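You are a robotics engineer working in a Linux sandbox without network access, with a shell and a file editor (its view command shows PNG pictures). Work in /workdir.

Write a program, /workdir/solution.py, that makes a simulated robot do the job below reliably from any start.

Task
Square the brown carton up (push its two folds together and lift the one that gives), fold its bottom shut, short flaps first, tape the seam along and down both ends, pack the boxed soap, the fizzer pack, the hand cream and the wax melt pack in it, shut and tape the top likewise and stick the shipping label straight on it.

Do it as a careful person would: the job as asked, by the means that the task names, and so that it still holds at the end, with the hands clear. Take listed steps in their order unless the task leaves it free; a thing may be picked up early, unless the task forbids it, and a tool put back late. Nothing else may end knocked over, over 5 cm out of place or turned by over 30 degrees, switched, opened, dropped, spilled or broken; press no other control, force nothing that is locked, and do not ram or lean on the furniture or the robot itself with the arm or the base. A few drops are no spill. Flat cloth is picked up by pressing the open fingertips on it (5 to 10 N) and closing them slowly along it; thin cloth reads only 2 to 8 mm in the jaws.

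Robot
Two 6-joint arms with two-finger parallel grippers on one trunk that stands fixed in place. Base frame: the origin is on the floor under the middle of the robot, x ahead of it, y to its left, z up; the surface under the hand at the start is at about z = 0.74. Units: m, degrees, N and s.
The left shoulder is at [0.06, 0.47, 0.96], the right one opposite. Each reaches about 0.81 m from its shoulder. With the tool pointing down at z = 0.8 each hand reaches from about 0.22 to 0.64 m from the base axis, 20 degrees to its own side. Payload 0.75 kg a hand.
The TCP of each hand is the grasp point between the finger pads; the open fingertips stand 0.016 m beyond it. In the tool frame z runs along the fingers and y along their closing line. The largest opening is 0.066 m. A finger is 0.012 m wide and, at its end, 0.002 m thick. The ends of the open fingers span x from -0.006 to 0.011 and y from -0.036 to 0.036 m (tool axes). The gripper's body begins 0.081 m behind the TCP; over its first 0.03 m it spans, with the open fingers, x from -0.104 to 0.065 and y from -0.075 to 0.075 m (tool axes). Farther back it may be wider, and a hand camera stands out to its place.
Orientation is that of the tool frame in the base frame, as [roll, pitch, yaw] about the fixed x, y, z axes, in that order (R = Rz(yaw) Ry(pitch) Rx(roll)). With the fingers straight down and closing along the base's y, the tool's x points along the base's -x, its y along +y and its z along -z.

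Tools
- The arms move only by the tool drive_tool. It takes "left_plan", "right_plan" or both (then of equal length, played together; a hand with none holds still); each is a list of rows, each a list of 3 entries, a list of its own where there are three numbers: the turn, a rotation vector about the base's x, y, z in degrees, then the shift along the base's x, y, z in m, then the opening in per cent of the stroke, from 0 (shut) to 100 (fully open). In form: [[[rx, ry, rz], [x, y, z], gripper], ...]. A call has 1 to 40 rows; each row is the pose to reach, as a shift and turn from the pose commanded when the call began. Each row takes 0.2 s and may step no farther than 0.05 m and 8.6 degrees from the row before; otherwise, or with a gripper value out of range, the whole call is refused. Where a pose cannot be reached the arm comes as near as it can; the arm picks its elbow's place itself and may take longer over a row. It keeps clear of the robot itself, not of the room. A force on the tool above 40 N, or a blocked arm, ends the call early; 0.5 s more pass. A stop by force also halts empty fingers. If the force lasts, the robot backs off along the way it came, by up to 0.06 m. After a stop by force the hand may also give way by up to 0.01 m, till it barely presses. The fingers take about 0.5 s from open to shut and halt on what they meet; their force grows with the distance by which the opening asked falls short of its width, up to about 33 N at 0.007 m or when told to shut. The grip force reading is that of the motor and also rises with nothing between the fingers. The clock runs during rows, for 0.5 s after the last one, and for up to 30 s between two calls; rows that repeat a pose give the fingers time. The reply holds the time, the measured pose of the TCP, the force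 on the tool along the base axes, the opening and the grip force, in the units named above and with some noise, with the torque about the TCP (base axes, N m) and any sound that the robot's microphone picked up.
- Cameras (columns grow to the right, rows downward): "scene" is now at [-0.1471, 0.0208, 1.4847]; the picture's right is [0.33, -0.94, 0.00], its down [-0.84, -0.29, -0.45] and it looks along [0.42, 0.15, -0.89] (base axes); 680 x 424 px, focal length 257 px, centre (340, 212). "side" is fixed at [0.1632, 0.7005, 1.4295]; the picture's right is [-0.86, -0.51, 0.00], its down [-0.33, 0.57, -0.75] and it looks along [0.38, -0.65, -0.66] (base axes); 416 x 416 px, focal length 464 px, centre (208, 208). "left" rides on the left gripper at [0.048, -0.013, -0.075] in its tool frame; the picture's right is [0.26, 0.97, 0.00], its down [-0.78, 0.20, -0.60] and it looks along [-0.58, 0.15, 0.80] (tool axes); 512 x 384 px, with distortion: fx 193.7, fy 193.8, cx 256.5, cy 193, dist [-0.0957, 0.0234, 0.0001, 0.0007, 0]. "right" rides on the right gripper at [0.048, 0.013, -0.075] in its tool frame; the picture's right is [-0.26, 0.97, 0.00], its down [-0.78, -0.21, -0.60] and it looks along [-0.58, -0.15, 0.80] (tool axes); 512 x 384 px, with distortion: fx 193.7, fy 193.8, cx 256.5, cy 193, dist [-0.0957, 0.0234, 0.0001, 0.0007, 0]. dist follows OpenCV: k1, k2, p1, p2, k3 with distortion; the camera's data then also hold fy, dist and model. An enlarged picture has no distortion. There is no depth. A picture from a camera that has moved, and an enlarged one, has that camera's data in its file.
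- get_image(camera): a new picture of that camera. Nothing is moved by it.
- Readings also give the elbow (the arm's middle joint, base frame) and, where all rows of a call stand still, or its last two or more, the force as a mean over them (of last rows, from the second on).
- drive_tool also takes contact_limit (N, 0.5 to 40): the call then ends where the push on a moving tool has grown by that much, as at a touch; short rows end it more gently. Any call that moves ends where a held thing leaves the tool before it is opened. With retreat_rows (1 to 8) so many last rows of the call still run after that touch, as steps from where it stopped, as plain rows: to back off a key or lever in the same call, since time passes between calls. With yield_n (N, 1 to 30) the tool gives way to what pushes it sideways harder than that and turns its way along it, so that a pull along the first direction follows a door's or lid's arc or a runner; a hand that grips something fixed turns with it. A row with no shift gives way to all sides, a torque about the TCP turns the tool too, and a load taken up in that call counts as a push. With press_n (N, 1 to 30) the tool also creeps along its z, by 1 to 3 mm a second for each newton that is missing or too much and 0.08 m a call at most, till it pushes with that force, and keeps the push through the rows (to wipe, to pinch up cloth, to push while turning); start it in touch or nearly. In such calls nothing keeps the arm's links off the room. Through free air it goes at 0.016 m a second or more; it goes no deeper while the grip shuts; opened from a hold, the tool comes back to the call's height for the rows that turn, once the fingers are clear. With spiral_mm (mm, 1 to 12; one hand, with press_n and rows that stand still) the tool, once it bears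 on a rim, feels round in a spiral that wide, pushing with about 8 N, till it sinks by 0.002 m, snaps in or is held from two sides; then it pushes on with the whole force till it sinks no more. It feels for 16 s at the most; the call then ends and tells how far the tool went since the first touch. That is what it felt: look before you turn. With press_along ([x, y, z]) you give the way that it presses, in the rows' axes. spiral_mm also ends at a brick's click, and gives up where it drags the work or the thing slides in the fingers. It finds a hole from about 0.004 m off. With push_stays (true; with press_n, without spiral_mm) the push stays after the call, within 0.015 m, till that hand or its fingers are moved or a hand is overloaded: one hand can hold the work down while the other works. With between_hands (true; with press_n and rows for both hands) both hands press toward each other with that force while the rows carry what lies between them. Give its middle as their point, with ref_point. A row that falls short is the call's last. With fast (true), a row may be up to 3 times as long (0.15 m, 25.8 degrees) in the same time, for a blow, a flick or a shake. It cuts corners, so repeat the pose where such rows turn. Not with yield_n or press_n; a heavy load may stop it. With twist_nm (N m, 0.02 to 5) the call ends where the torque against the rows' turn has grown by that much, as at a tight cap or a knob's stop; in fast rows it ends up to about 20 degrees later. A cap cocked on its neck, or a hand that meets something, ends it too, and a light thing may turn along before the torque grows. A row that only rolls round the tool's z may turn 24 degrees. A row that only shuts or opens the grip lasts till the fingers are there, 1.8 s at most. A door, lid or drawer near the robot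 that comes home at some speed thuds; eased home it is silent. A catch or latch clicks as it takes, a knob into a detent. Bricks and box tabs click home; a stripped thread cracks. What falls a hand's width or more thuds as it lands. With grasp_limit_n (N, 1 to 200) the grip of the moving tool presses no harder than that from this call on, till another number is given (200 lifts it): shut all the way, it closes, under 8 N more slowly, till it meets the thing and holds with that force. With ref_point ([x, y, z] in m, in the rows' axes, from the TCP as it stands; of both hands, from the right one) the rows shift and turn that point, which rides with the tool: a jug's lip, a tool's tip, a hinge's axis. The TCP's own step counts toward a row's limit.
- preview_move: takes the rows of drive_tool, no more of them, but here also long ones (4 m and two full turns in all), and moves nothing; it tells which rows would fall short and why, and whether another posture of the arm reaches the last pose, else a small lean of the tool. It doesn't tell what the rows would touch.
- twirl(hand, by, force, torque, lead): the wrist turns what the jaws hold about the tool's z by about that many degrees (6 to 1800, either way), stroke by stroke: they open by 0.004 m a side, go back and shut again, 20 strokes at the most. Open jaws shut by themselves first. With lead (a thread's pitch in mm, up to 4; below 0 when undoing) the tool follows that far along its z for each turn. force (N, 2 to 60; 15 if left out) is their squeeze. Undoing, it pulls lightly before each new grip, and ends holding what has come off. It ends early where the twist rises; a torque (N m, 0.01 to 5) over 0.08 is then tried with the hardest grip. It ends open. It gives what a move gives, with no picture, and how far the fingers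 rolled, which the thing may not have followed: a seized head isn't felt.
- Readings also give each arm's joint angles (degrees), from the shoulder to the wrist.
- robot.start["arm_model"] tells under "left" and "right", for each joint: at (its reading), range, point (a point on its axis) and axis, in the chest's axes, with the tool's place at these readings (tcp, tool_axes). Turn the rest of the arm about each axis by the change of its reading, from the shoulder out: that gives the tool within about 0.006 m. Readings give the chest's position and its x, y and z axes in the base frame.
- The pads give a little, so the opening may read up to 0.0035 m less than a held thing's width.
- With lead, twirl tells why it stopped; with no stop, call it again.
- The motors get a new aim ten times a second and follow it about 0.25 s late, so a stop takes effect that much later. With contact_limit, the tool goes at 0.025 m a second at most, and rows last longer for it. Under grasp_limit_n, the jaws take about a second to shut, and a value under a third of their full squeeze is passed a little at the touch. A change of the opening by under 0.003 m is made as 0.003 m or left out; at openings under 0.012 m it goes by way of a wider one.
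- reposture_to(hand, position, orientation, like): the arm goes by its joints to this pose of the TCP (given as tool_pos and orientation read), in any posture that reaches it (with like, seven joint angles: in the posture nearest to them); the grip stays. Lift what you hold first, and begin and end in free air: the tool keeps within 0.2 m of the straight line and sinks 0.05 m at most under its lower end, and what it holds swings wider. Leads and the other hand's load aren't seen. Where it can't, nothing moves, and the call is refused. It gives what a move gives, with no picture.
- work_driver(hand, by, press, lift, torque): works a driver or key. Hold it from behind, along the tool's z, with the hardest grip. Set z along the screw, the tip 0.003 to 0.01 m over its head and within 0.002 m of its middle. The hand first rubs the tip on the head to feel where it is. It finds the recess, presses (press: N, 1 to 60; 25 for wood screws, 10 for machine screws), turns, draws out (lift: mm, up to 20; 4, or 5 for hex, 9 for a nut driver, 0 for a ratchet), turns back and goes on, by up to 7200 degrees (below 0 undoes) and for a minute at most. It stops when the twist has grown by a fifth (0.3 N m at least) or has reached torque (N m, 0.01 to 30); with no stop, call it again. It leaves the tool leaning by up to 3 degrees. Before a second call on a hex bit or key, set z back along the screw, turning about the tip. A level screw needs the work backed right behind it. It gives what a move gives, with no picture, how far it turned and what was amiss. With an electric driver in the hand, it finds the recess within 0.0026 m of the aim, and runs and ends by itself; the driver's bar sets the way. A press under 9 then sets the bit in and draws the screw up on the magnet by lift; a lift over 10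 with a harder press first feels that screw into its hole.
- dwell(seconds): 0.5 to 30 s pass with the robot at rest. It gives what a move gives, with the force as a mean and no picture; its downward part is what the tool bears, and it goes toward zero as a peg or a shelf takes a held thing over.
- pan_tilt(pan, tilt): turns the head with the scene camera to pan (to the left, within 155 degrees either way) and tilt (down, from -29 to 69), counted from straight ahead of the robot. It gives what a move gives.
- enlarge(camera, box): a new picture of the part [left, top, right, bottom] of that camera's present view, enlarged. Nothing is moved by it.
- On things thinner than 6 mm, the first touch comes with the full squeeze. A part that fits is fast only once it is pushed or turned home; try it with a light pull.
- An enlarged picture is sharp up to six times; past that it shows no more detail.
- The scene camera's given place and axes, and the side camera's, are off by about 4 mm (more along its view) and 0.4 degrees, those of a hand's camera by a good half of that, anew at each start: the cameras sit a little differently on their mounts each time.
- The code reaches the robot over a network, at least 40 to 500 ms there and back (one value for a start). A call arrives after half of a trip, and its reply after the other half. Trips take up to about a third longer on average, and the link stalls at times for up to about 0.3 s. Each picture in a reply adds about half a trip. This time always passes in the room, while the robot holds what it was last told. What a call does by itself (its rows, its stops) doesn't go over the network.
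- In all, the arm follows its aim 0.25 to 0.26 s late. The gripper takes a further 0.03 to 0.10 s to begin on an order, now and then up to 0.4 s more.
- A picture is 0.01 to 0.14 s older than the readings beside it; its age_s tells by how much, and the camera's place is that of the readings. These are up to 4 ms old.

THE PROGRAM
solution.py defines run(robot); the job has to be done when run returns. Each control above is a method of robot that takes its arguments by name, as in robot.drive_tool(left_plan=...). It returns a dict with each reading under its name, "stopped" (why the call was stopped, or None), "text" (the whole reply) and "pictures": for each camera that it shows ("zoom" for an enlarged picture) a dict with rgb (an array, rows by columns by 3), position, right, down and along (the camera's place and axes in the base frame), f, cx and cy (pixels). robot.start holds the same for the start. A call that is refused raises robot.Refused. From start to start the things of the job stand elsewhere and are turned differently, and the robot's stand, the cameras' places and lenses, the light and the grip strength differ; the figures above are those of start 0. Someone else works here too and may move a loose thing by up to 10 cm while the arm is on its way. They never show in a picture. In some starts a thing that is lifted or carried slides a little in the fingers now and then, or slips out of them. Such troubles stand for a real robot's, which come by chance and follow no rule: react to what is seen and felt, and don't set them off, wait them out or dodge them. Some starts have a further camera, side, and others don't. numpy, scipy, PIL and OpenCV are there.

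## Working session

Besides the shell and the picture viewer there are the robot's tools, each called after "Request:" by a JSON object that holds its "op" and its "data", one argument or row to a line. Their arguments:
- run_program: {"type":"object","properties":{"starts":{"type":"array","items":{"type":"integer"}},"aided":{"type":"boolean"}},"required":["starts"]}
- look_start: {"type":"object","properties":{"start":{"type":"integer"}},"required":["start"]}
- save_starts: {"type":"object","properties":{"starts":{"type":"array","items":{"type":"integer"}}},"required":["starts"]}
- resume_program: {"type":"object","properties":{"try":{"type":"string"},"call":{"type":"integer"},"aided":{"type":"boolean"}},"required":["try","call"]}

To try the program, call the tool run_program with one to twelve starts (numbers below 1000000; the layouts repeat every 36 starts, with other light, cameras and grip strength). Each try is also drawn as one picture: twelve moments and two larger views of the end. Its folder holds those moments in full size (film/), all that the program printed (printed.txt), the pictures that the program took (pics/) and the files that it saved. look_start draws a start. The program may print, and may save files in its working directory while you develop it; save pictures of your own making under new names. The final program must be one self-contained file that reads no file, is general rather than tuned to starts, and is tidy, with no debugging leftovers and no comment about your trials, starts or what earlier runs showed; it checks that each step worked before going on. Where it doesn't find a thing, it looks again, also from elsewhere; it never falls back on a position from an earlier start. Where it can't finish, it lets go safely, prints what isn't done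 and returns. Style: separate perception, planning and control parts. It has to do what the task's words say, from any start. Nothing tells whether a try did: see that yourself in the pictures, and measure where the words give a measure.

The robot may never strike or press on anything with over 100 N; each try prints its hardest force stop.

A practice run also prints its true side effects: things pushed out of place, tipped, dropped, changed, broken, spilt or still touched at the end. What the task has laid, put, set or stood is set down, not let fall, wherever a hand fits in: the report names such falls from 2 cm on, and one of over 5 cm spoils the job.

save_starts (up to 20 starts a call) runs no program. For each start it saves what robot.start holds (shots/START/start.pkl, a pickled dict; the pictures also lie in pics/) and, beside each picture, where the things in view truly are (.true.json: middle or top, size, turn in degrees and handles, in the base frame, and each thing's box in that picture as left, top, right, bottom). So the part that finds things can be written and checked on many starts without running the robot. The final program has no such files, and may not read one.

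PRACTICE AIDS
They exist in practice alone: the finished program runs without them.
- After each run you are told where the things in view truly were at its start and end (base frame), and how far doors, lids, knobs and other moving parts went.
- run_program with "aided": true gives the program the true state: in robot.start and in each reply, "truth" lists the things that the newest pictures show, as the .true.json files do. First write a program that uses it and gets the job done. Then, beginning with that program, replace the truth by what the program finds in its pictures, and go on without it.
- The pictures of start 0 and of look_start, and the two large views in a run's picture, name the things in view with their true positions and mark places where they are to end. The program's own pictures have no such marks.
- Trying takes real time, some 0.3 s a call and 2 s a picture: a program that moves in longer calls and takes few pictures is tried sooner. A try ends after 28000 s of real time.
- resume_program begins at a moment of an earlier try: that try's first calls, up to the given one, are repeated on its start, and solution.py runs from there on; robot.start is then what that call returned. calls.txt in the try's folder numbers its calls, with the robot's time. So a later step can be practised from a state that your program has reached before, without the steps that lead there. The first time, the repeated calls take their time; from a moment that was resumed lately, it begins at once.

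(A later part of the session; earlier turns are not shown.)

```bash
cd /workdir && ls && wc -l src/*.py && cat src/geometry.py src/control.py
```

```text
dev
dry.py
m.py
pics
runs
shots
solution.py
src
start0
   205 src/control.py
    92 src/finding.py
   171 src/fitting.py
   135 src/geometry.py
   449 src/job.py
   313 src/planning.py
   256 src/routes.py
   225 src/things.py
   206 src/vision.py
   239 src/worker.py
  2291 total
import copy

import numpy as np
from scipy.spatial.transform import Rotation

# ======================================================================
# Geometry and kinematics
# ======================================================================

X, Y, Z = np.eye(3)
HANDS = ("left", "right")
SIDE = {"left": 1, "right": -1}
JOINT_LOW = np.array([-175.0, -104.0, 2.0, -175.0, -105.0, -175.0])
JOINT_HIGH = np.array([175.0, 70.0, 178.0, 175.0, 126.0, 175.0])
UPPER_ARM = np.array([0.06, 0.0, 0.3])
FOREARM = 0.3
WRIST_TO_TCP = 0.2
REACH = 0.604  # of the wrist from the shoulder


class Failure(Exception):
    """A step of the job cannot be carried out."""


def unit(v):
    v = np.asarray(v, float)
    return v / np.linalg.norm(v)


def norm(v):
    return float(np.linalg.norm(v))


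def sind(a):
    return np.sin(np.radians(a))


def cosd(a):
    return np.cos(np.radians(a))


def wrap(angle, period=360.0):
    return (angle + period / 2) % period - period / 2


def heading(v):
    return float(np.degrees(np.arctan2(v[1], v[0])))


def rot_z(a):
    c, s = cosd(a), sind(a)
    return np.array([[c, -s, 0], [s, c, 0], [0, 0, 1.0]])


def rot_y(a):
    c, s = cosd(a), sind(a)
    return np.array([[c, 0, s], [0, 1.0, 0], [-s, 0, c]])


def turn(axis, angle=1.0):
    """Rotation by the rotation vector axis * angle, in degrees."""
    return Rotation.from_rotvec(np.radians(np.asarray(axis, float) * angle)).as_matrix()


def rotvec(R):
    return np.degrees(Rotation.from_matrix(R).as_rotvec())


def frame_zx(z, x):
    """Tool axes with the fingers along z and the camera on the side of x."""
    z = unit(z)
    x = unit(x - z * (x @ z))
    return np.column_stack([x, np.cross(z, x), z])


def shoulder(hand):
    return np.array([0.06, 0.47 * SIDE[hand], 0.96])


def arm_chain(hand, q):
    """Tool position and axes, and a point and the direction of each joint axis."""
    s = -SIDE[hand]
    upper = rot_z(s * q[0]) @ rot_y(q[1])
    elbow = shoulder(hand) + upper @ UPPER_ARM
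    fore = upper @ rot_y(q[2])
    wrist = elbow + fore[:, 2] * FOREARM
    hand_axes = fore @ rot_z(s * q[3]) @ rot_y(q[4])
    R = hand_axes @ rot_z(s * q[5])
    points = np.array([shoulder(hand), shoulder(hand), elbow, wrist, wrist, wrist])
    axes = np.array([s * Z, upper[:, 1], upper[:, 1], s * fore[:, 2], hand_axes[:, 1], s * R[:, 2]])
    return wrist + R[:, 2] * WRIST_TO_TCP, R, points, axes


def forward(hand, q):
    return arm_chain(hand, q)[:2]


def jacobian(hand, q, point=None):
    """Shift (m) of a point on the tool and its turn (rad) for a radian of each joint."""
    p, _, points, axes = arm_chain(hand, q)
    return np.vstack([np.cross(axes, (p if point is None else point) - points).T, axes.T])


def postures(hand, p, R):
    """The joint angles that reach a pose: one set for each bend of the wrist, or none."""
    s = -SIDE[hand]
    w = p - R[:, 2] * WRIST_TO_TCP - shoulder(hand)
    a, b, d = norm(UPPER_ARM), FOREARM, norm(w)
    if not 0.05 < d < a + b - 1e-4:
        return []
    waist = heading(w)
    lean = np.degrees(np.arctan2(np.hypot(w[0], w[1]), w[2]))
    q2 = lean - np.degrees(np.arccos((a * a + d * d - b * b) / (2 * a * d)) + np.arctan2(UPPER_ARM[0], UPPER_ARM[2]))
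    q3 = lean + np.degrees(np.arccos((b * b + d * d - a * a) / (2 * b * d))) - q2
    M = (rot_z(waist) @ rot_y(q2 + q3)).T @ R
    bend = np.degrees(np.arccos(np.clip(M[2, 2], -1, 1)))
    return [np.array([s * waist, q2, q3, s * heading(k * M[:, 2]), k * bend, s * heading(k * M[2] * [-1, 1, 0])])
            for k in (1, -1)]


def joint_margin(q):
    return float(min((q - JOINT_LOW).min(), (JOINT_HIGH - q).min()))


def within_reach(hand, p, R):
    """A position drawn in toward the shoulder, by up to 3 cm, if the arm is too short for it."""
    wrist = p - WRIST_TO_TCP * R[:, 2] - shoulder(hand)
    return p - unit(wrist) * np.clip(norm(wrist) - REACH, 0, 0.03)


def nearest_posture(hand, p, R, like):
    options = postures(hand, p, R)
    if not options:
        raise Failure(f"the {hand} hand cannot reach {np.round(p, 3)}")
    return min(options, key=lambda q: np.abs(q - like).sum())
from geometry import *

# ======================================================================
# Control: soft arms with friction
# ======================================================================

DEADBAND = np.array([0.17, 0.62, 0.40, 0.06, 0.10, 0.18])  # degrees a joint trails its command
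SAG = np.array([0.0, 2.5, 1.2, 0.0, 0.0, 0.0])  # degrees for each metre of the hand's lever
HAND_MASS_CENTRE = np.array([-0.01, 0.0, -0.10])
GIVE = np.array([0.76, 0.30, 0.25, 0.9, 0.4, 2.7])  # degrees a joint yields to a N m
NO_PUSH = np.zeros(3)
STRAIGHT_WRIST = 15.0


class Arms:
    """Moves the hands along true poses, allowing for zero errors, sag and friction of the joints."""

    def __init__(self, robot):
        self.robot = robot
        self.reply = robot.start
        self.zero = {h: np.zeros(6) for h in HANDS}
        self.grip = {h: 100.0 for h in HANDS}
        self.load = {h: (0.0, np.zeros(3)) for h in HANDS}
        self.point = {h: np.zeros(3) for h in HANDS}  # where the hand pushes, in tool axes
        self.aim, self.sent, self.lean, self.trim, self.push = {}, {}, {}, {}, {}
        for h in HANDS:
            self.adopt(h, sagging=True)

    # ---- readings

    def read_pose(self, hand):
        axes = Rotation.from_euler("xyz", self.reply[hand + "_orientation"], degrees=True).as_matrix()
        return np.array(self.reply[hand + "_tool_pos"]), axes

    def read_joints(self, hand):
        q = np.delete(self.reply[hand + "_joint angles"], 2)
        options = postures(hand, *self.read_pose(hand))
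        best = min(options, key=lambda o: np.abs(o - q).sum(), default=q)
        return best if np.abs(best - q).max() < 1 else q

    def joints(self, hand):
        return self.read_joints(hand) + self.zero[hand]

    def pose(self, hand):
        return forward(hand, self.joints(hand))

    def aimed(self, hand):
        return forward(hand, self.aim[hand])

    def width(self, hand):
        return self.reply[hand + "_grip_width"]

    def force(self, hand):
        return np.array(self.reply[hand + "_force"])

    # ---- commands

    def sag(self, hand, q):
        p, R = forward(hand, q)
        weight, centre = self.load[hand]
        return (SAG * jacobian(hand, q, p + R @ HAND_MASS_CENTRE)[2]
                + GIVE * weight * jacobian(hand, q, p + R @ centre)[2])

    def adopt(self, hand, sagging=False):
        """Take the measured pose for the commanded one."""
        q = self.read_joints(hand)
        self.aim[hand] = q + self.zero[hand]
        self.sent[hand] = q + self.sag(hand, q) if sagging else q
        self.lean[hand] = np.zeros(6)
        self.trim[hand] = np.zeros(6)
        self.push[hand] = np.zeros(3)

    def command_rows(self, hand, path):
        """For each step of a path: joints to command, grip, joints aimed at, side of the friction, push."""
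        rows = [(self.sent[hand], self.grip[hand], self.aim[hand], self.lean[hand], self.push[hand])]
        for q, grip, push in path:
            lean = np.clip(rows[-1][3] + (q - rows[-1][2]) / 0.05, -1, 1)
            p, R = forward(hand, q)
            give = GIVE * (push @ jacobian(hand, q, p + R @ self.point[hand])[:3])
            allowance = self.sag(hand, q) + DEADBAND * lean + self.trim[hand] + give
            rows.append((q - self.zero[hand] + allowance, grip, q, lean, push))
        return rows

    @staticmethod
    def smoothed(rows):
        """Split rows that step too far, or change the allowance for friction and load too fast."""
        out = {h: [] for h in rows}
        for i in range(1, len(next(iter(rows.values())))):
            parts = 1
            for h in rows:
                a, b = rows[h][i - 1], rows[h][i]
                (p0, R0), (p1, R1) = forward(h, a[0]), forward(h, b[0])
                parts = max(parts, norm(p1 - p0) / 0.045, norm(rotvec(R1 @ R0.T)) / 8,
                            np.abs(b[0] - b[2] - a[0] + a[2]).max() / 0.65)
            parts = int(np.ceil(parts))
            for h in rows:
                a, b = rows[h][i - 1], rows[h][i]
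                out[h] += [(a[0] + t * (b[0] - a[0]), b[1], a[2] + t * (b[2] - a[2]), b[3], b[4])
                           for t in np.arange(1, parts + 1) / parts]
        return out

    def play(self, paths, hold=1, **options):
        """Run paths {hand: [(joints, grip, push)]} together; False if the robot ended them early."""
        count = max(len(path) for path in paths.values()) + hold
        rows = self.smoothed({h: self.command_rows(h, path + path[-1:] * (count - len(path)))
                              for h, path in paths.items()})
        for first in range(0, len(next(iter(rows.values()))), 40):
            plans = {}
            for h in rows:
                p0, R0 = forward(h, self.sent[h])
                poses = [(*forward(h, row[0]), row[1]) for row in rows[h][first:first + 40]]
                plans[h + "_plan"] = [[rotvec(R @ R0.T).tolist(), (p - p0).tolist(), float(grip)] for p, R, grip in poses]
            self.reply = self.robot.drive_tool(**plans, **options)
            for h in rows:
                self.sent[h], self.grip[h], self.aim[h], self.lean[h], self.push[h] = rows[h][first:first + 40][-1]
            if self.reply["stopped"] or "out of reach" in self.reply["text"]:
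                for h in rows:
                    self.adopt(h)
                return False
        return True

    def line_paths(self, routes, step, swing):
        """Joint paths along straight lines through routes {hand: [(position, axes, grip, push)]}; None keeps a value."""
        now = {h: (*self.aimed(h), self.grip[h], self.push[h]) for h in routes}
        paths = {h: [] for h in routes}
        for i in range(max(len(route) for route in routes.values())):
            goal = {}
            for h, route in routes.items():
                given = tuple(route[min(i, len(route) - 1)]) + (None, None, None)
                goal[h] = [now[h][k] if given[k] is None else given[k] for k in range(4)]
            turns = {h: rotvec(goal[h][1] @ now[h][1].T) for h in routes}
            count = max(max(norm(goal[h][0] - now[h][0]) / step, norm(turns[h]) / swing) for h in routes)
            count = max(1, int(np.ceil(count - 1e-6)))
            for h in routes:
                for part in np.arange(1, count + 1) / count:
                    like = paths[h][-1][0] if paths[h] else self.aim[h]
                    p, push = (now[h][k] + part * (goal[h][k] - now[h][k]) for k in (0, 3))
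                    R = turn(turns[h], part) @ now[h][1]
                    paths[h].append((nearest_posture(h, within_reach(h, p, R), R, like), goal[h][2], push))
            now = goal
        return paths

    def move(self, step=0.03, swing=6.0, hold=1, left=None, right=None, **options):
        routes = {h: route for h, route in zip(HANDS, (left, right)) if route is not None}
        return self.play(self.line_paths(routes, step, swing), hold, **options)

    def joint_path(self, hand, start, end, grip):
        samples = [start + t * (end - start) for t in np.linspace(0, 1, 120)]
        poses = [forward(hand, q) for q in samples]
        path, last = [], 0
        for i in range(1, len(samples) - 1):
            (p0, R0), (p1, R1) = poses[last], poses[i + 1]
            if norm(p1 - p0) > 0.03 or np.trace(R1 @ R0.T) < 1 + 2 * cosd(6) or np.abs(samples[i + 1] - samples[last]).max() > 10:
                path.append((samples[i], grip, NO_PUSH))
                last = i
        return path + [(end, grip, NO_PUSH)]

    def bend_over(self, hand, q):
        """Take the wrist through its straight position, which rows cannot follow, to the joint angles q."""
        row = self.command_rows(hand, [(q, self.grip[hand], NO_PUSH)])[-1]
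        p, R = forward(hand, row[0])
        self.reply = self.robot.reposture_to(hand=hand, position=p.tolist(), like=np.insert(row[0], 2, 0).tolist(),
                                             orientation=Rotation.from_matrix(R).as_euler("xyz", degrees=True).tolist())
        self.sent[hand], self.grip[hand], self.aim[hand], self.lean[hand], self.push[hand] = row

    def travel(self, left=None, right=None, hold=1, bend=1):
        """Move by the joints through routes of poses (position, axes[, grip]) or of joint angles."""
        paths = {}
        for h, route in zip(HANDS, (left, right)):
            if route is None:
                continue
            q, grip, paths[h] = self.aim[h], self.grip[h], []
            for goal in route:
                if isinstance(goal, np.ndarray):
                    end = goal
                else:
                    end = nearest_posture(h, goal[0], goal[1], np.array([0, 0, 0, 0, 900.0 * bend, 0]))
                    grip = goal[2] if len(goal) > 2 else grip
                paths[h] += self.joint_path(h, q, end, grip)
                q = end
        for h, path in paths.items():
            straight = [i for i, step in enumerate(path[:-1]) if abs(step[0][4]) < STRAIGHT_WRIST]
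            if straight:
                if straight[0] > 0 and not self.play({h: path[:straight[0]]}, 0):
                    return False
                self.bend_over(h, path[straight[-1] + 1][0])
                paths[h] = path[straight[-1] + 1:]
        return self.play(paths, hold)

    def settle(self, *hands, tolerance=0.0013, tries=3):
        """In free air, trim the commands until the hands stand where they were sent.

        A joint that has to go back passes its goal a little, so that it comes to rest from the same side as before.
        """
        for _ in range(tries):
            paths = {}
            for h in hands:
                if norm(self.pose(h)[0] - self.aimed(h)[0]) > tolerance:
                    error = self.aim[h] - self.joints(h)
                    error[np.abs(error) < 0.04] = 0
                    self.trim[h] = self.trim[h] + np.clip(error, -1.5, 1.5)
                    beyond = self.aim[h] + 0.15 * np.sign(error) * (error * self.lean[h] <= 0)
                    paths[h] = [(q, self.grip[h], NO_PUSH) for q in (beyond, beyond, self.aim[h])]
            if not paths or not self.play(paths):
                break
```

```bash
cd /workdir && cat src/worker.py
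```

```text
from finding import *
from planning import *

# ======================================================================
# Control: looking, moving about and moving things
# ======================================================================

SURVEY_POSTURES = np.array([[13.0, 11, 112, 76, 47, -120], [10, 18, 106, 63, 56, -133], [4, -6, 115, 42, 63, -139],
                            [67, 48, 54, -86, 79, -131], [75, 53, 56, -93, 87, -12], [64, 37, 57, -61, 62, 132],
                            [10, -38, 140, 41, 49, 38], [-7, 23, 107, 81, 87, 49]])
SURVEY_PATCHES = np.array([[0.8, 0.0, 0.88], [0.58, 0.3, 0.76], [0.4, -0.24, 0.79], [0.35, 0.05, 0.74],
                           [0.6, -0.02, 0.76], [0.6, 0.6, 0.79]])
OTHER = {"left": "right", "right": "left"}


def gap(first, second):
    """How far two poses of a thing are apart, counting a degree as 2 mm."""
    return norm(first.place - second.place) + 0.002 * norm(rotvec(first.axes @ second.axes.T))


def cocked(thing, pivot, play):
    """A thing turned about a point by a rotation vector in its own axes."""
    G = turn(thing.axes @ play)
    return thing.moved(pivot + G @ (thing.place - pivot), G @ thing.axes)


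def checked(plan, what, least=-0.008):
    """The option of a plan (option, margin), if there is room for it."""
    option, room = plan
    if option is None or room < least:
        raise Failure(f"there is no room to {what}")
    return option


class Worker:
    """The robot with what it knows of the bench."""

    def __init__(self, robot):
        self.robot = robot
        self.arms = Arms(robot)
        self.cameras = Cameras(robot, self.arms)
        self.bench, self.things, self.cast, self.packed = None, {}, {}, set()
        self.held = dict.fromkeys(HANDS)  # name, and the thing in tool axes

    # ---- looking

    def arm(self, hand):
        blocks = arm_blocks(hand, self.arms.joints(hand), self.arms.width(hand))
        return blocks + (self.carried(hand).blocks() if self.held[hand] else [])

    def carried(self, hand):
        (p, R), thing = self.arms.pose(hand), self.held[hand][1]
        return thing.moved(p + R @ thing.place, R @ thing.axes)

    def sight(self, view):
        screens = [block for hand in HANDS if hand != view.camera
                   for block in arm_blocks(hand, self.arms.joints(hand), self.arms.width(hand))]
        return Sight(view, self.cast[view.camera], screens + [ROBOT_PLATE])

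    def look(self, point, width):
        return self.sight(self.cameras.close_up(np.asarray(point, float), width))

    def glance(self, hand):
        return self.sight(self.cameras.take(hand))

    def look_from(self, hand, point, facing):
        """Take a hand to where its camera sees a point, from the side of a direction if it can."""
        self.go(hand, checked(plan_view(hand, point, facing, self.obstacles(hand)), "look from nearby", 0.005), hold=2)
        return self.glance(hand)

    def round_about(self, *left_out):
        return all_blocks(thing for name, thing in self.things.items() if name not in left_out + ("unknown",))

    def calibrate(self):
        """Look at the bench from all round, and learn from that where the hands and cameras truly are."""
        self.arms.reply = self.robot.pan_tilt(pan=5, tilt=50)
        self.arms.travel(left=[PARK], right=[PARK])
        self.cameras.take("scene")
        views = [self.cameras.close_up(point, 0.45) for point in SURVEY_PATCHES]
        for hand in HANDS:
            for posture in SURVEY_POSTURES:
                self.arms.travel(**{hand: [posture]}, hold=2)
                views.append(self.cameras.take(hand))
            self.arms.travel(**{hand: [PARK]})
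        support = calibrate(self.cameras, views)
        for hand in HANDS:
            self.arms.adopt(hand, sagging=True)
        for camera in self.cameras.error:
            own = [view.camera == camera for view in views]
            if support[own].sum() < 20:
                raise Failure(f"the {camera} camera saw too little to be calibrated")
            self.cast[camera] = bench_shade(list(itertools.compress(views, own)))

    def seek(self, name, finder, point, width, hands=()):
        """Find a thing round a point; failing that in a wider view with the arms away, then from the hands."""
        def as_it_is():
            return [self.look(point, width)] + [self.glance(hand) for hand in hands]

        def with_arms_away():
            self.park(*HANDS)
            return [self.look(point, 2 * width)]

        def from_hand(hand):
            return [self.look_from(hand, np.asarray(point, float), unit(on_table(shoulder(hand)) - on_table(point)))]

        near = "left" if point[1] > 0 else "right"
        for looking in (as_it_is, with_arms_away, lambda: from_hand(near), lambda: from_hand(OTHER[near])):
            thing = finder(looking(), self.round_about(name))
            if thing is not None:
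                self.things[name] = thing
                return thing
        raise Failure(f"the {name} is not to be seen")

    def track(self, name, *hands):
        """Bring a resting thing's pose up to date, also through the cameras of hands; tells how far it was off."""
        thing, others = self.things[name], self.round_about(name)
        sights = [self.look(thing.place, 0.62 if name in ("carton", "gun") else 0.3)] + [self.glance(hand) for hand in hands]
        if name == "carton":
            found = find_carton(sights, others, [thing])
        else:
            found = best_fit([search(sights, thing, 0.012, 8, others)], THING_SEEN + 0.1)
        self.things[name] = found or self.find_again(name)
        return gap(thing, self.things[name])

    def inspect_carton(self, *guesses, shears=(), walls=(), angles=(), hands=()):
        """Find the carton in one of the guessed states, and measure its shear and the upper flaps of some walls."""
        def finder(sights, others):
            carton = find_carton(sights, others, guesses)
            if carton is not None:
                carton = fit_shear(sights, carton, others, shears) if len(shears) else carton
                carton = fit_flaps(sights, carton, others, walls, angles) if walls else carton
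                carton = refine(sights, carton, others)[0]
            return carton

        return self.seek("carton", finder, guesses[0].place, 0.62, hands)

    def review(self):
        """Make sure that the loose things still lie where they were."""
        sights = [self.look((0.56, 0.1, TABLE), 1.0)]
        for name in [name for name in ("gun", *PACKS) if name in self.things and name not in self.packed]:
            match = Match(sights, self.things[name], self.round_about(name))
            if sum(len(patch[1]) for patch in match.patches) > 70 and match.colour_support()[0] < 0.6:
                self.track(name)

    def find_again(self, name):
        last = self.things[name]
        if name == "carton":
            return self.inspect_carton(last)
        if name in PACKS:
            return self.seek(name, lambda sights, others: find_pack(name, sights, others, self.bench.floor_at, PACK_ATTITUDES), last.place, 0.5)
        return self.seek(name, {"gun": find_gun, "label": find_label}[name], last.place, 0.6)

    def check_hold(self, hand, sight, plays=(0 * Z,)):
        """Fit the pose of what a hand holds, which may have slid between the pads; tells how far it was off.

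        plays are the rotation vectors, in its own axes, by which it may also be cocked; they don't last.
        """
        (name, before), (p, R), fits = self.held[hand], self.arms.pose(hand), []
        for play in plays:
            thing, support = search([sight], cocked(self.carried(hand), p, play), 0.02, 30, self.round_about(), R[:, [2, 0, 1]], 2)
            fits.append((cocked(thing, p, -play), support))
        found = best_fit(fits, 0.4)
        if found is None:
            raise Failure(f"the {name} is not seen in the {hand} hand")
        self.held[hand] = name, in_hand(found, p, R)
        return gap(before, self.held[hand][1])

    # ---- moving

    def obstacles(self, hand):
        return (self.bench.solids() if self.bench else [ROBOT_PLATE]) + self.arm(OTHER[hand])

    def ensure(self, done):
        if not done:
            raise Failure("a move ended early: " + (self.arms.reply["stopped"] or "out of reach"))

    def go(self, hand, goal, bend=1, hold=1):
        """Take a hand through free air to a waypoint or a posture."""
        opening = self.arms.grip[hand]
        if not isinstance(goal, np.ndarray):
            goal, opening = posture_for(hand, goal, bend), opening if goal[2] is None else goal[2]
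        if np.abs(goal - self.arms.aim[hand]).max() > 0.5 or opening != self.arms.grip[hand]:
            load = skin_of(self.held[hand][1].blocks(), 0.025) if self.held[hand] else None
            way, _ = plan_transit(hand, self.arms.aim[hand], goal, opening, self.obstacles(hand), load)
            self.ensure(self.arms.travel(**{hand: way[:-1] + [(*forward(hand, goal), opening)]}, hold=hold, bend=np.sign(goal[4])))

    def go_both(self, row, bends=None):
        for hand in HANDS:
            self.go(hand, row[hand], bends[hand] if bends else 1)

    def park(self, *hands):
        for hand in hands:
            self.go(hand, PARK)

    def move(self, hand, waypoints, **options):
        self.ensure(self.arms.move(**{hand: waypoints}, **options))

    def move_both(self, rows, **options):
        self.ensure(self.arms.move(**route_of(rows), **options))

    def withdraw(self, hand, shift):
        """End any push, then shift a hand."""
        p, R = self.arms.aimed(hand)
        self.move(hand, [(p, R, None, 0 * Z), (p + shift, R)], step=0.015)

    def lag(self, hand):
        return self.arms.aimed(hand)[0] - self.arms.pose(hand)[0]

    def wait(self, seconds):
        self.arms.reply = self.robot.dwell(seconds=seconds)

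    def approach(self, name, hovering, *cameras):
        """Take hands to the row hovering(thing) beside a thing, again if the thing has been moved meanwhile."""
        for _ in range(4):
            row = hovering(self.things[name])
            for hand in row:
                self.go(hand, row[hand])
            self.arms.settle(*row, tolerance=0.003)
            if self.track(name, *cameras) < 0.012:
                return self.things[name]
        raise Failure(f"the {name} does not stay in its place")

    def pull(self, pressing, start, goal, force):
        """Press the hands of the row pressing(pose, height, push) on a thing and move it over the table, making up for their lag."""
        def rows(parts, lags):
            return [{hand: (waypoint[0] + lags[hand], *waypoint[1:]) for hand, waypoint in pressing(pose, 0, push).items()}
                    for pose, push in dragged(start, goal, force, parts)]

        above = pressing(start, 0.01, 0 * Z)
        self.move_both([above] + rows(np.linspace(0, 0.75, 5), dict.fromkeys(above, 0 * Z)), step=0.008, hold=2)
        self.move_both(rows((0.9, 1), {hand: self.lag(hand) * [1, 1, 0] for hand in above}), step=0.008, hold=2)
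        self.move_both([pressing(goal, 0.002, 0 * Z), pressing(goal, 0.045, 0 * Z)], step=0.012)

    def drag(self, hand, name, goal, force):
        """Press on top of a thing and drag it over the table to a pose; tells where it lay."""
        start = self.approach(name, lambda thing: {hand: dragging(hand, thing, 0.04)}, hand)
        self.pull(lambda *row: {hand: dragging(hand, *row)}, start, goal, force)
        self.things[name] = search([self.look(goal.place, 0.6), self.glance(hand)], goal, 0.06, 30, self.round_about(name))[0]
        return start
```

```bash
cd /workdir && cat src/job.py
```

```text
from worker import *

# ======================================================================
# The job, step by step
# ======================================================================

SHORT_WALLS, LONG_WALLS = (0, 1), (2, 3)
GUN_WEIGHT, GUN_MASS_CENTRE = 5.2, np.array([-0.017, -0.014, -0.003])


class Job(Worker):

    def __init__(self, robot):
        super().__init__(robot)
        self.gun_home, self.attempt = None, 0

    @property
    def carton(self):
        return self.things["carton"]

    def steps(self):
        return [("look round", self.look_round),
                ("square the carton up", self.square_up),
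                ("stand it bottom up", lambda: self.stand_up(shut=False)),
                ("fold the short bottom flaps", self.fold_short_flaps),
                ("fold the long bottom flaps", self.fold_long_flaps),
                ("tape the bottom", self.tape_seam),
                ("lay the carton down", self.lay_down),
                ("stand it upright", lambda: self.stand_up(shut=True)),
                ("spread the top flaps", self.spread_flaps),
                ("pack the four things", self.pack_all),
                ("fold the short top flaps", self.fold_short_flaps),
                ("fold the long top flaps", self.fold_long_flaps),
                ("tape the top", self.tape_seam),
                ("put the tape gun back", self.return_gun),
                ("stick the label on", self.stick_label)]

    def look_round(self):
        self.calibrate()
        self.seek("carton", find_flat_carton, (0.35, 0.05, TABLE), 0.7)
        self.seek("gun", find_gun, (0.62, -0.08, TABLE), 0.6)
        self.seek("label", find_label, (0.38, -0.25, FEEDER_TOP), 0.45)
        for name in PACKS:
            self.seek(name, lambda sights, others: find_pack(name, sights, others, lambda spot: TABLE + BOARD), (0.53, 0.28, TABLE), 0.75)
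        self.bench = Bench(self.things, find_bench_edge(self.look((0.28, 0.07, TABLE), 0.6)))

    # ---- squaring up

    def square_up(self):
        self.slide_carton()
        floors = self.feel_table()
        self.open_carton(floors)
        self.overfold(floors)

    def slide_carton(self):
        """Slide the flat carton to where both hands have room at its folds."""
        goal = checked(plan_opening(self.bench), "square the carton up")
        for _ in range(3):
            if gap(self.carton, goal) < 0.01:
                break
            flat = self.approach("carton", lambda carton: sliding(carton, 0.04))
            self.pull(sliding, flat, goal, 4)
            self.inspect_carton(goal)

    def feel_table(self):
        """Set the fingertips beside the folds; tells how much higher than TABLE each hand finds the table."""
        flat = self.approach("carton", lambda carton: beside_folds(carton, 0.012, dict.fromkeys(HANDS, 0.03)))
        self.move_both([beside_folds(flat, 0.01, dict.fromkeys(HANDS, 0.007))], step=0.01)
        self.arms.settle(*HANDS)
        heights, floors = dict.fromkeys(HANDS, 0.003), {}
        while len(floors) < 2:
            if min(heights.values()) < -0.009:
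                raise Failure("the fingertips do not find the table")
            self.move_both([beside_folds(flat, 0.01, heights, -2 * Z)], step=0.003, hold=2)
            for hand in set(HANDS) - set(floors):
                if self.arms.force(hand)[2] > 7:
                    floors[hand] = heights[hand] - self.lag(hand)[2]
                else:
                    heights[hand] -= 0.0015
        self.move_both([beside_folds(flat, 0.01, {"left": floors["left"] + STOP_HEIGHT, "right": floors["right"] + 0.008})], step=0.003)
        self.arms.settle(*HANDS, tolerance=0.0008)
        self.robot.say("floors", floors)
        return floors

    def open_carton(self, floors):
        """Push the folds together and lift the right one."""
        flat, most = self.carton, min(18 + 4 * self.attempt, 26)
        for stage in ([(2, 2, 0)], [(2, 12, 0)], [(10, 12, 0.003)], [(10, most, 0.003)], [(20, most, 0.004)], [(30, 14, 0.004)],
                      [(45, 11, 0.004)], [(60, 9, 0.004), (70, 8, 0.004), (80, 8, 0.004)]):
            self.move_both([opening(flat, floors, *row) for row in stage], step=0.005, hold=2)
            if norm(self.lag("right")) > 0.025:
                raise Failure("the fold did not give")
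        middle = lower_crease(flat, 1) - (LENGTH + WIDTH * cosd(80)) / 2 * flat.axes[:, 0]
        if self.inspect_carton(lying_carton(middle, flat.yaw, 80), flat, shears=np.arange(2, 100, 3)).shear < 65:
            raise Failure("the carton has not opened")

    def overfold(self, floors):
        """Bend the creases past square, so that the carton stays open."""
        tube = tube_from(self.carton)
        left = tube.axes[:, 0]
        self.move("left", [left_stop(self.carton, floors["left"] + 0.002, 0.005), left_stop(self.carton, floors["left"] + 0.009, 0.005)], step=0.004)
        self.move_both([{"left": left_stop(tube, floors["left"] + 0.009, push=-4 * left),
                         "right": right_fold(tube, 80, CARD, push=4 * left - 3 * Z)}], step=0.008, hold=2)
        self.move("right", [overfolding(tube, 82)], step=0.004)
        self.things["carton"] = tube
        self.withdraw("left", 0.015 * left + 0.02 * Z)
        self.park("left")
        self.move("right", [overfolding(tube, angle) for angle in range(84, 136, 3)], step=0.006, hold=10)
        self.move("right", [right_fold(tube, angle, CARD + up) for angle, up in ((130, 0), (120, 0.001), (110, 0.002), (100, 0.004))], step=0.006)
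        self.withdraw("right", 0.03 * Z - 0.015 * left)
        if not 70 < self.inspect_carton(tube.changed(shear=85), shears=np.arange(20, 125, 3)).shear < 110:
            raise Failure("the carton does not stay open")

    # ---- turning over

    def stand_up(self, shut):
        """Roll the lying carton onto its far end, by the flap on top of the near one."""
        self.park("left")
        self.review()
        standing = checked(plan_standing(self.bench, shut), "stand the carton up")
        lying = self.approach("carton", lambda carton: {"right": raised(rolling(carton, standing, 0, -0.006, 0.045, 100), 0.06 * Z)})
        self.move("right", [rolling(lying, standing, 0, -0.006, 0.045, 100)])
        self.arms.settle("right")
        self.move("right", [rolling(lying, standing, 0, -0.006, 0, 100)], step=0.01)
        self.move("right", [rolling(lying, standing, 0, -0.006)], hold=4)
        self.robot.say("pinch", self.arms.width("right"))
        self.move("right", [rolling(lying, standing, angle, min(0.018, angle / 800)) for angle in range(5, 91, 5)])
        self.move("right", [rolling(lying, standing, 90, 0.003)], step=0.004)
        self.robot.say("pinch", self.arms.width("right"))
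        self.move("right", [rolling(lying, standing, 90, 0.003, 0, 50)], hold=3)
        self.move("right", [rolling(lying, standing, 90, 0, 0.06, 50)])
        if self.inspect_carton(standing, lying, shears=np.arange(72, 109, 3)).axes[2, 2] < 0.9:
            raise Failure("the carton still lies on its side")

    def lay_down(self):
        """Take the carton between the hands and tip it onto its side."""
        self.review()
        lying = checked(plan_lying(self.bench), "lay the carton down")
        self.track("carton")
        standing = self.carton
        self.go_both({hand: raised(waypoint, 0.03 * Z) for hand, waypoint in squeezing(standing, 0.03).items()}, WRIST_BEND)
        self.move_both([squeezing(standing, 0.015)], step=0.01)
        self.arms.settle(*HANDS)
        self.move_both([squeezing(standing), squeezing(standing, 0, 9)], step=0.005, hold=2)

        def carry(carried, angle, clear=0.015):
            return squeezing(tipped(standing, lying, carried, angle, clear), 0, 9)

        self.move_both([carry(0, 0)], step=0.004, hold=0)
        self.move_both([carry(part, 0) for part in np.linspace(0.1, 1, 10)] + [carry(1, angle) for angle in range(5, 91, 5)])
        self.move_both([carry(1, 90, 0)], step=0.004)
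        down = tipped(standing, lying, 1, 90, 0)
        self.move_both([squeezing(down), squeezing(down, 0.02)], step=0.006)
        self.move_both([{hand: raised(waypoint, 0.08 * Z) for hand, waypoint in squeezing(down, 0.025).items()}])
        if self.inspect_carton(lying, standing).axes[2, 2] > 0.5:
            raise Failure("the carton still stands")

    # ---- flaps

    def fold_short_flaps(self):
        """Bend the short flaps in past level and hold them there, till they stay down."""
        most = np.full(2, 145.0)
        for enough in (85, 84, 80):
            carton = self.approach("carton", lambda carton: short_flaps(carton, 0, 0, 0.04, 0.11))
            begin = int(max(0, carton.flaps[1, :2].min() - 10))
            self.move_both([short_flaps(carton, angle, off=0.015) for angle in (*range(0, begin, 20), begin)])
            self.arms.settle(*HANDS)
            self.move_both([short_flaps(carton, np.minimum(angle, most), np.interp(angle, [0, 40], [1, 4]))
                            for angle in np.arange(begin, most.max() + 5, 5)], step=0.006, hold=2)
            self.wait(20)
            self.move_both([short_flaps(carton, angle) for angle in range(140, 74, -10)]
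                           + [short_flaps(carton, 75, off=0.06), short_flaps(carton, 20, 0, 0.06, 0.12)], step=0.01)
            rest = self.inspect_carton(carton.changed(90).folded(85, carton.flaps[1, 2]), walls=SHORT_WALLS,
                                       angles=np.arange(0, 130, 3), hands=HANDS).flaps[1, :2]
            if rest.min() >= enough:
                return
            most = np.minimum(most + np.clip(90 - rest, 0, 7), 155)
        raise Failure("the short flaps do not stay down")

    def fold_long_flaps(self):
        begin = int(min(0, self.carton.flaps[1, 2:].min()))
        carton = self.approach("carton", lambda carton: long_flaps(carton, 0, 0, 0.03 - begin * 0.0016, 0.13))
        self.move_both([long_flaps(carton, begin, 0, 0.03, 0.11), long_flaps(carton, begin, off=0.015 - begin * 0.0002)])
        self.arms.settle(*HANDS)
        for angles in (range(begin, 41, 5), range(45, 91, 5)):
            self.move_both([long_flaps(carton, angle, np.interp(angle - begin, [0, 30], [1, 3]) + np.interp(angle, [-30, 30], [0, 3]))
                            for angle in angles], step=0.005)
            self.robot.say("lag", [self.lag(h) for h in HANDS])
            if max(norm(self.lag(hand)) for hand in HANDS) > 0.022:
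                raise Failure("the long flaps jam on the short ones")
        self.wait(10)
        self.move_both([long_flaps(carton, angle) for angle in range(85, 29, -10)] + [long_flaps(carton, 30, 0, 0.04, 0.1)], step=0.008)
        if self.inspect_carton(carton.folded(90, 48), walls=LONG_WALLS, angles=np.arange(-70, 92, 3)).flaps[1, 2:].min() < 35:
            raise Failure("the long flaps spring back too far")

    def spread_flaps(self):
        """Bend the long top flaps outward, out of the way of the packing hand."""
        carton = self.approach("carton", lambda carton: spreading(carton, 0, 0, 0.012, 0.12))
        self.move_both([spreading(carton, 0, off=0.012)])
        self.arms.settle(*HANDS)
        self.move_both([spreading(carton, angle, np.interp(angle, [0, 30], [1, 5])) for angle in range(0, 106, 5)], step=0.005)
        self.wait(3)
        self.move_both([spreading(carton, angle) for angle in range(95, 29, -10)] + [spreading(carton, 30, 0, 0.02, 0.12)], step=0.008)
        self.things["carton"] = carton.folded(0, -58)
        self.park("right")
        if self.inspect_carton(self.carton, walls=LONG_WALLS, angles=np.arange(-100, 40, 3)).flaps[1, 2:].max() > -35:
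            raise Failure("the long flaps are still in the way")

    # ---- taping

    def tape_seam(self):
        self.park("right")
        place, tilt = self.take_gun()
        self.run_tape()
        self.put_gun(place, tilt)
        self.check_tape()

    def take_gun(self):
        """Take the gun by its handle, dragging it within reach first; tells where it lay and the hand's tilt."""
        self.review()
        self.track("gun")
        for enough in (0.004, 0.003, 0.001, 0.0, 0.0):
            option, room = plan_gun(gun_options(self.bench, may_drag=False), self.carton)
            if room < enough:
                self.park("left")
                start = self.drag("right", "gun", checked(plan_gun(gun_options(self.bench), self.carton), "take the tape gun")[0], 12)
                self.gun_home = self.gun_home or start
                self.park("right")
                continue
            tool, tilt, _ = option
            self.go("left", raised(gun_grasp(tool, tilt), 0.05 * Z))
            self.arms.settle("left")
            if self.track("gun", "left") < 0.012:
                break
        else:
            raise Failure("the tape gun cannot be brought within reach")
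        tool = self.things["gun"]
        grasp, self.gun_home = gun_grasp(tool, tilt), self.gun_home or tool
        self.move("left", [grasp], step=0.006, hold=2)
        self.move("left", [gun_grasp(tool, tilt, 0)], hold=5, grasp_limit_n=14)
        self.robot.say("gun width", self.arms.width("left"), "tilt", tilt)
        self.feel_gun()
        del self.things["gun"]
        self.hold_gun(usual_hold())
        self.move("left", [raised(grasp, (0.012 + 0.2 * sind(GUN_SWIVEL - tilt)) * Z, 0)], step=0.005, hold=2)
        self.move("left", [(None,)], hold=3, grasp_limit_n=200)
        self.move("left", [raised(grasp, 0.16 * Z - 0.04 * tool.axes[:, 0], 0)], step=0.01, hold=3)
        self.check_gun()
        return tool, tilt

    def hold_gun(self, held):
        self.held["left"] = "gun", held
        self.arms.load["left"], self.arms.point["left"] = (GUN_WEIGHT, held.at(GUN_MASS_CENTRE)), held.at(ROLLER)

    def feel_gun(self):
        if not 0.015 < self.arms.width("left") < 0.03:
            raise Failure("the tape gun's handle is not between the fingers")

    def check_gun(self):
        self.feel_gun()
        self.check_hold("left", self.glance("left"), np.outer((-5, -2.5, 0, 2.5, 5), Z))
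        self.hold_gun(self.held["left"][1])
        t = in_hand(Thing([], np.zeros(3), np.eye(3)), self.held["left"][1].place, self.held["left"][1].axes)
        self.robot.say("tcp in gun", t.place * 1000, "swivel", np.degrees(np.arctan2(t.axes[0, 2], -t.axes[2, 2])))

    def put_gun(self, tool, tilt):
        grasp = gun_grasp(tool, tilt, 0)
        self.go("left", raised(grasp, 0.16 * Z - 0.04 * tool.axes[:, 0]))
        self.move("left", [raised(grasp, 0.02 * Z)], step=0.008)
        self.move("left", [(*grasp[:3], -4 * Z)], step=0.004, hold=2)
        self.held["left"], self.things["gun"] = None, tool
        self.arms.load["left"], self.arms.point["left"] = (0.0, np.zeros(3)), np.zeros(3)
        self.move("left", [gun_grasp(tool, tilt, 70)], hold=3)
        self.withdraw("left", 0.06 * Z)

    def run_tape(self):
        """Hold the flaps down with the right hand and run the gun up the near wall, along the seam and down the far wall."""
        carton = self.carton

        def stroke(*rows, step=0.003, swing=2):
            self.move("left", [taping(carton, self.held["left"][1], *row) for row in rows], step=step, swing=swing, hold=2)
            self.feel_gun()
            r = (self.carried("left").at(ROLLER) - seam_middle(carton)) @ carton.axes
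            self.robot.say("roller", (r * 1000).round(), "F", self.arms.force("left"))
            return r

        def hold(*rows, step):
            self.move("right", [holding_shut(carton, *row) for row in rows], step=step, hold=2)

        self.go("left", taping(carton, self.held["left"][1], 0, 0.08, 85, aside=0.2))
        carton = self.approach("carton", lambda carton: {"right": holding_shut(carton, 0.07, 0.075)})
        hold((0.07, 0.036, 2), (0.07, 0.002, 8), step=0.004)
        hold(*[(0.07, 0.002, 8, twist) for twist in range(5, 46, 5)], (0.07, 0.002, 16, 45), step=0.03)
        carton = self.inspect_carton(carton.folded(90, 90))
        stroke((-0.08, 0.075, 90, (0, 0), 0, 0.16), (-0.145, 0.055, 90, (0, 0), 0, 0.05), (-0.145, 0.025, 90), (-0.145, -0.05, 90), step=0.015, swing=4)
        self.arms.settle("left")
        self.check_gun()
        wall = HALF_LENGTH + ROLLER_RADIUS
        stroke((-wall, -0.057, 90), (-wall, -0.057, 90, (9, 0)), (-wall, -0.002, 90, (9, 1)))
        stroke((-wall, 0.011, 90, (9, 1)), (-0.112, 0.015, 90, (5, -2)), (-0.1, 0.015, 90, (3, -9)), (-0.065, 0.015, 90, (2, -11)))
        hold((0.07, 0.004, 0, 45), (0.07, 0.024, 0, 45), (0.07, 0.054, 0, 45, -0.12), (-0.03, 0.084, 0, 30, -0.17), step=0.01)
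        stroke((0, 0.015, 65, (2, -10)), (0.08, 0.015, 40, (2, -9)))
        hold((-0.06, 0.034), step=0.03)
        hold((-0.06, 0.002, 16), step=0.005)
        stroke((0.1, 0.015, 27, (2, -8), -1), (0.12, 0.015, 27, (1, -5), -1), (0.14, 0.011, 28, (0, -1)))
        for depth in (-0.014, -0.025):
            if stroke((0.143, depth, 30), (wall, depth, 31, (-3, -1)), (wall, depth + 0.003, 33, (-7, -1), 1))[0] > wall - 0.022:
                break
            stroke((0.143, 0.015, 28))
        stroke((wall, -0.052, 33, (-8, -2), 1))
        stroke((wall, -0.052, 45, (-7, -1), 1), (wall, -0.052, 58, (-6, 0), 1))
        stroke((0.16, -0.047, 58, (0, 0), 1), (0.2, 0.055, 58, (0, 0), 1), step=0.006)
        self.withdraw("right", 0.05 * Z)
        self.park("right")

    def check_tape(self):
        carton = self.carton
        far_wall = carton.at(np.array([HALF_LENGTH, 0, 0.03]))
        sights = [self.look_from("left", far_wall, carton.axes[:, 0]), self.look(carton.place, 0.4)]
        carton = self.things["carton"] = find_carton(sights[1:], self.round_about("carton"), [carton]) or carton
        cover = tape_cover(sights, carton, [])
        self.robot.say("tape", cover)
        if (cover < 0.6).any():
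            raise Failure("the tape does not cover the seam and both ends")

    def return_gun(self):
        self.park("left")
        for _ in range(3):
            self.track("gun")
            if gap(self.things["gun"], self.gun_home) < 0.03:
                return
            self.drag("right", "gun", self.gun_home, 12)
        raise Failure("the tape gun is not back in its place")

    # ---- packing

    def pack_all(self):
        self.park("right")
        self.review()
        for name in sorted(set(PACKS) - self.packed, key=lambda name: norm(self.things[name].place - shoulder("left"))):
            self.take_pack(name)
            self.place_pack(name)

    def take_pack(self, name):
        def plan(item):
            return plan_pack_grasp(item, self.bench.solids(name, "board"))

        if plan(self.things[name])[1] < 0.001:
            goal = checked(plan_pack_drag(self.things[name], self.bench.solids(name, "board")), f"pull the {name} nearer")
            self.drag("left", name, goal, 4)
        item = self.approach(name, lambda item: {"left": raised(checked(plan(item), f"take the {name}")[0], 0.04 * Z)}, "left")
        grasp, held = checked(plan(item), f"take the {name}")
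        self.move("left", [raised(grasp, 0.025 * Z), grasp], step=0.008)
        self.move("left", [raised(grasp, 0 * Z, 0)], hold=6, grasp_limit_n=12)
        self.robot.say("pack width", self.arms.width("left"))
        self.feel_pack(name, held)
        del self.things[name]
        self.held["left"] = name, held
        self.move("left", [raised(grasp, 0.05 * Z, 0)], step=0.012)

    def feel_pack(self, name, held):
        if abs(self.arms.width("left") - 2 * np.abs(held.axes[1]) @ held.parts[0].half) > 0.007:
            raise Failure(f"the {name} is not between the fingers")

    def place_pack(self, name):
        def plan():
            return checked(plan_pack_place(name, self.held["left"][1], self.carton, self.bench.solids()), f"put the {name} in")

        self.go("left", plan()[0][0])
        self.arms.settle("left")
        self.feel_pack(name, self.held["left"][1])
        self.robot.say("hold off", self.check_hold("left", self.glance("left")))
        self.track("carton")
        way, item = plan()
        self.move("left", way[:-1], step=0.015)
        self.move("left", way[-1:], step=0.005, hold=2)
        self.robot.say("lag", self.lag("left"))
        self.move("left", [raised(way[-1], 0 * Z, (self.arms.width("left") + 0.013) / STROKE * 100)], hold=3)
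        self.held["left"], self.things[name] = None, item
        self.move("left", way[-2::-1], step=0.015)
        sights = [self.glance("left"), self.look(self.carton.place, 0.4)]
        self.things[name] = best_fit([search(sights, item, 0.03, 30, self.round_about(name))], 0.4)
        if self.things[name] is None:
            self.things[name] = item
            raise Failure(f"the {name} is not seen in the carton")
        self.robot.say("packed off", (self.things[name].place - item.place) @ self.carton.axes * 1000)
        self.packed.add(name)

    # ---- the label

    def stick_label(self):
        self.park("left")
        self.track("carton")
        self.take_label()
        self.lay_label()
        self.park(*HANDS)
        self.robot.say("label off", self.track("label"))
        if abs(wrap(self.things["label"].yaw - self.carton.yaw, 180)) > 6:
            raise Spoilt("the label is not straight")

    def take_label(self):
        """Pinch the label's overhanging corner and peel it off the feeder."""
        def plan(sheet):
            return checked(plan_label_pinch(sheet, self.carton), "take the label", 0)

        def hovering(sheet):
            held, peel = plan(sheet)
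            return {"right": label_pinch(sheet, held, 70, 0.035, peel)}

        sheet = self.approach("label", hovering, "right")
        held, peel = plan(sheet)
        pinch = label_pinch(sheet, held, 70, 0, peel)
        self.move("right", [raised(pinch, -0.004 * Z)], step=0.005)
        self.arms.settle("right")
        self.move("right", [raised(pinch, 0 * Z, 0)], hold=4, grasp_limit_n=200)
        self.pick_up("right", "label", held, pinch)
        self.move("right", [raised(pinch, 0.02 * Z, 0)], step=0.003)
        self.move("right", [raised(label_pinch(sheet, held), 0.085 * Z)], step=0.004)

    def lay_label(self):
        """Lower the label till its free end lies on the carton, press that on, slip the fingers out and press the rest."""
        def pinching(up, *row):
            return raised(label_pinch(goal, self.held["right"][1], *row), up * Z + 0.003 * (up > 0.02) * goal.axes[:, 0])

        def press(*places):
            self.move("left", [label_pressing(goal, along, *row) for along in places
                               for row in ((0.015,), (0.003,), (0, 8), (0, 8), (0.003,), (0.015,))][:-2], step=0.005, hold=2)

        for _ in range(4):
            goal = label_goal(self.carton)
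            self.go("right", pinching(0.065))
            self.arms.settle("right")
            slid = self.check_hold("right", self.look(self.carried("right").place, 0.25), np.outer((-5, -9, -13), X))
            self.robot.say("label slid", slid)
            if max(slid, self.track("carton")) < 0.008:
                break
        goal = label_goal(self.carton)
        self.move("right", [pinching(0.06), pinching(0.025), pinching(0.009)], step=0.003)
        away = [pinching(0.013, 20), pinching(0.013, 20, 0.05), pinching(0.06, 20, 0.1)]
        self.held["right"], self.things["label"] = None, goal
        self.go("left", label_pressing(goal, 0.038, 0.06))
        self.arms.settle("left")
        press(0.042, 0.015)
        self.move("right", away[:1], hold=3)
        self.move("right", away[1:2], step=0.003)
        self.move("right", away[2:])
        self.withdraw("left", 0.015 * Z)
        press(-0.005, -0.038)
        self.withdraw("left", 0.05 * Z)
```

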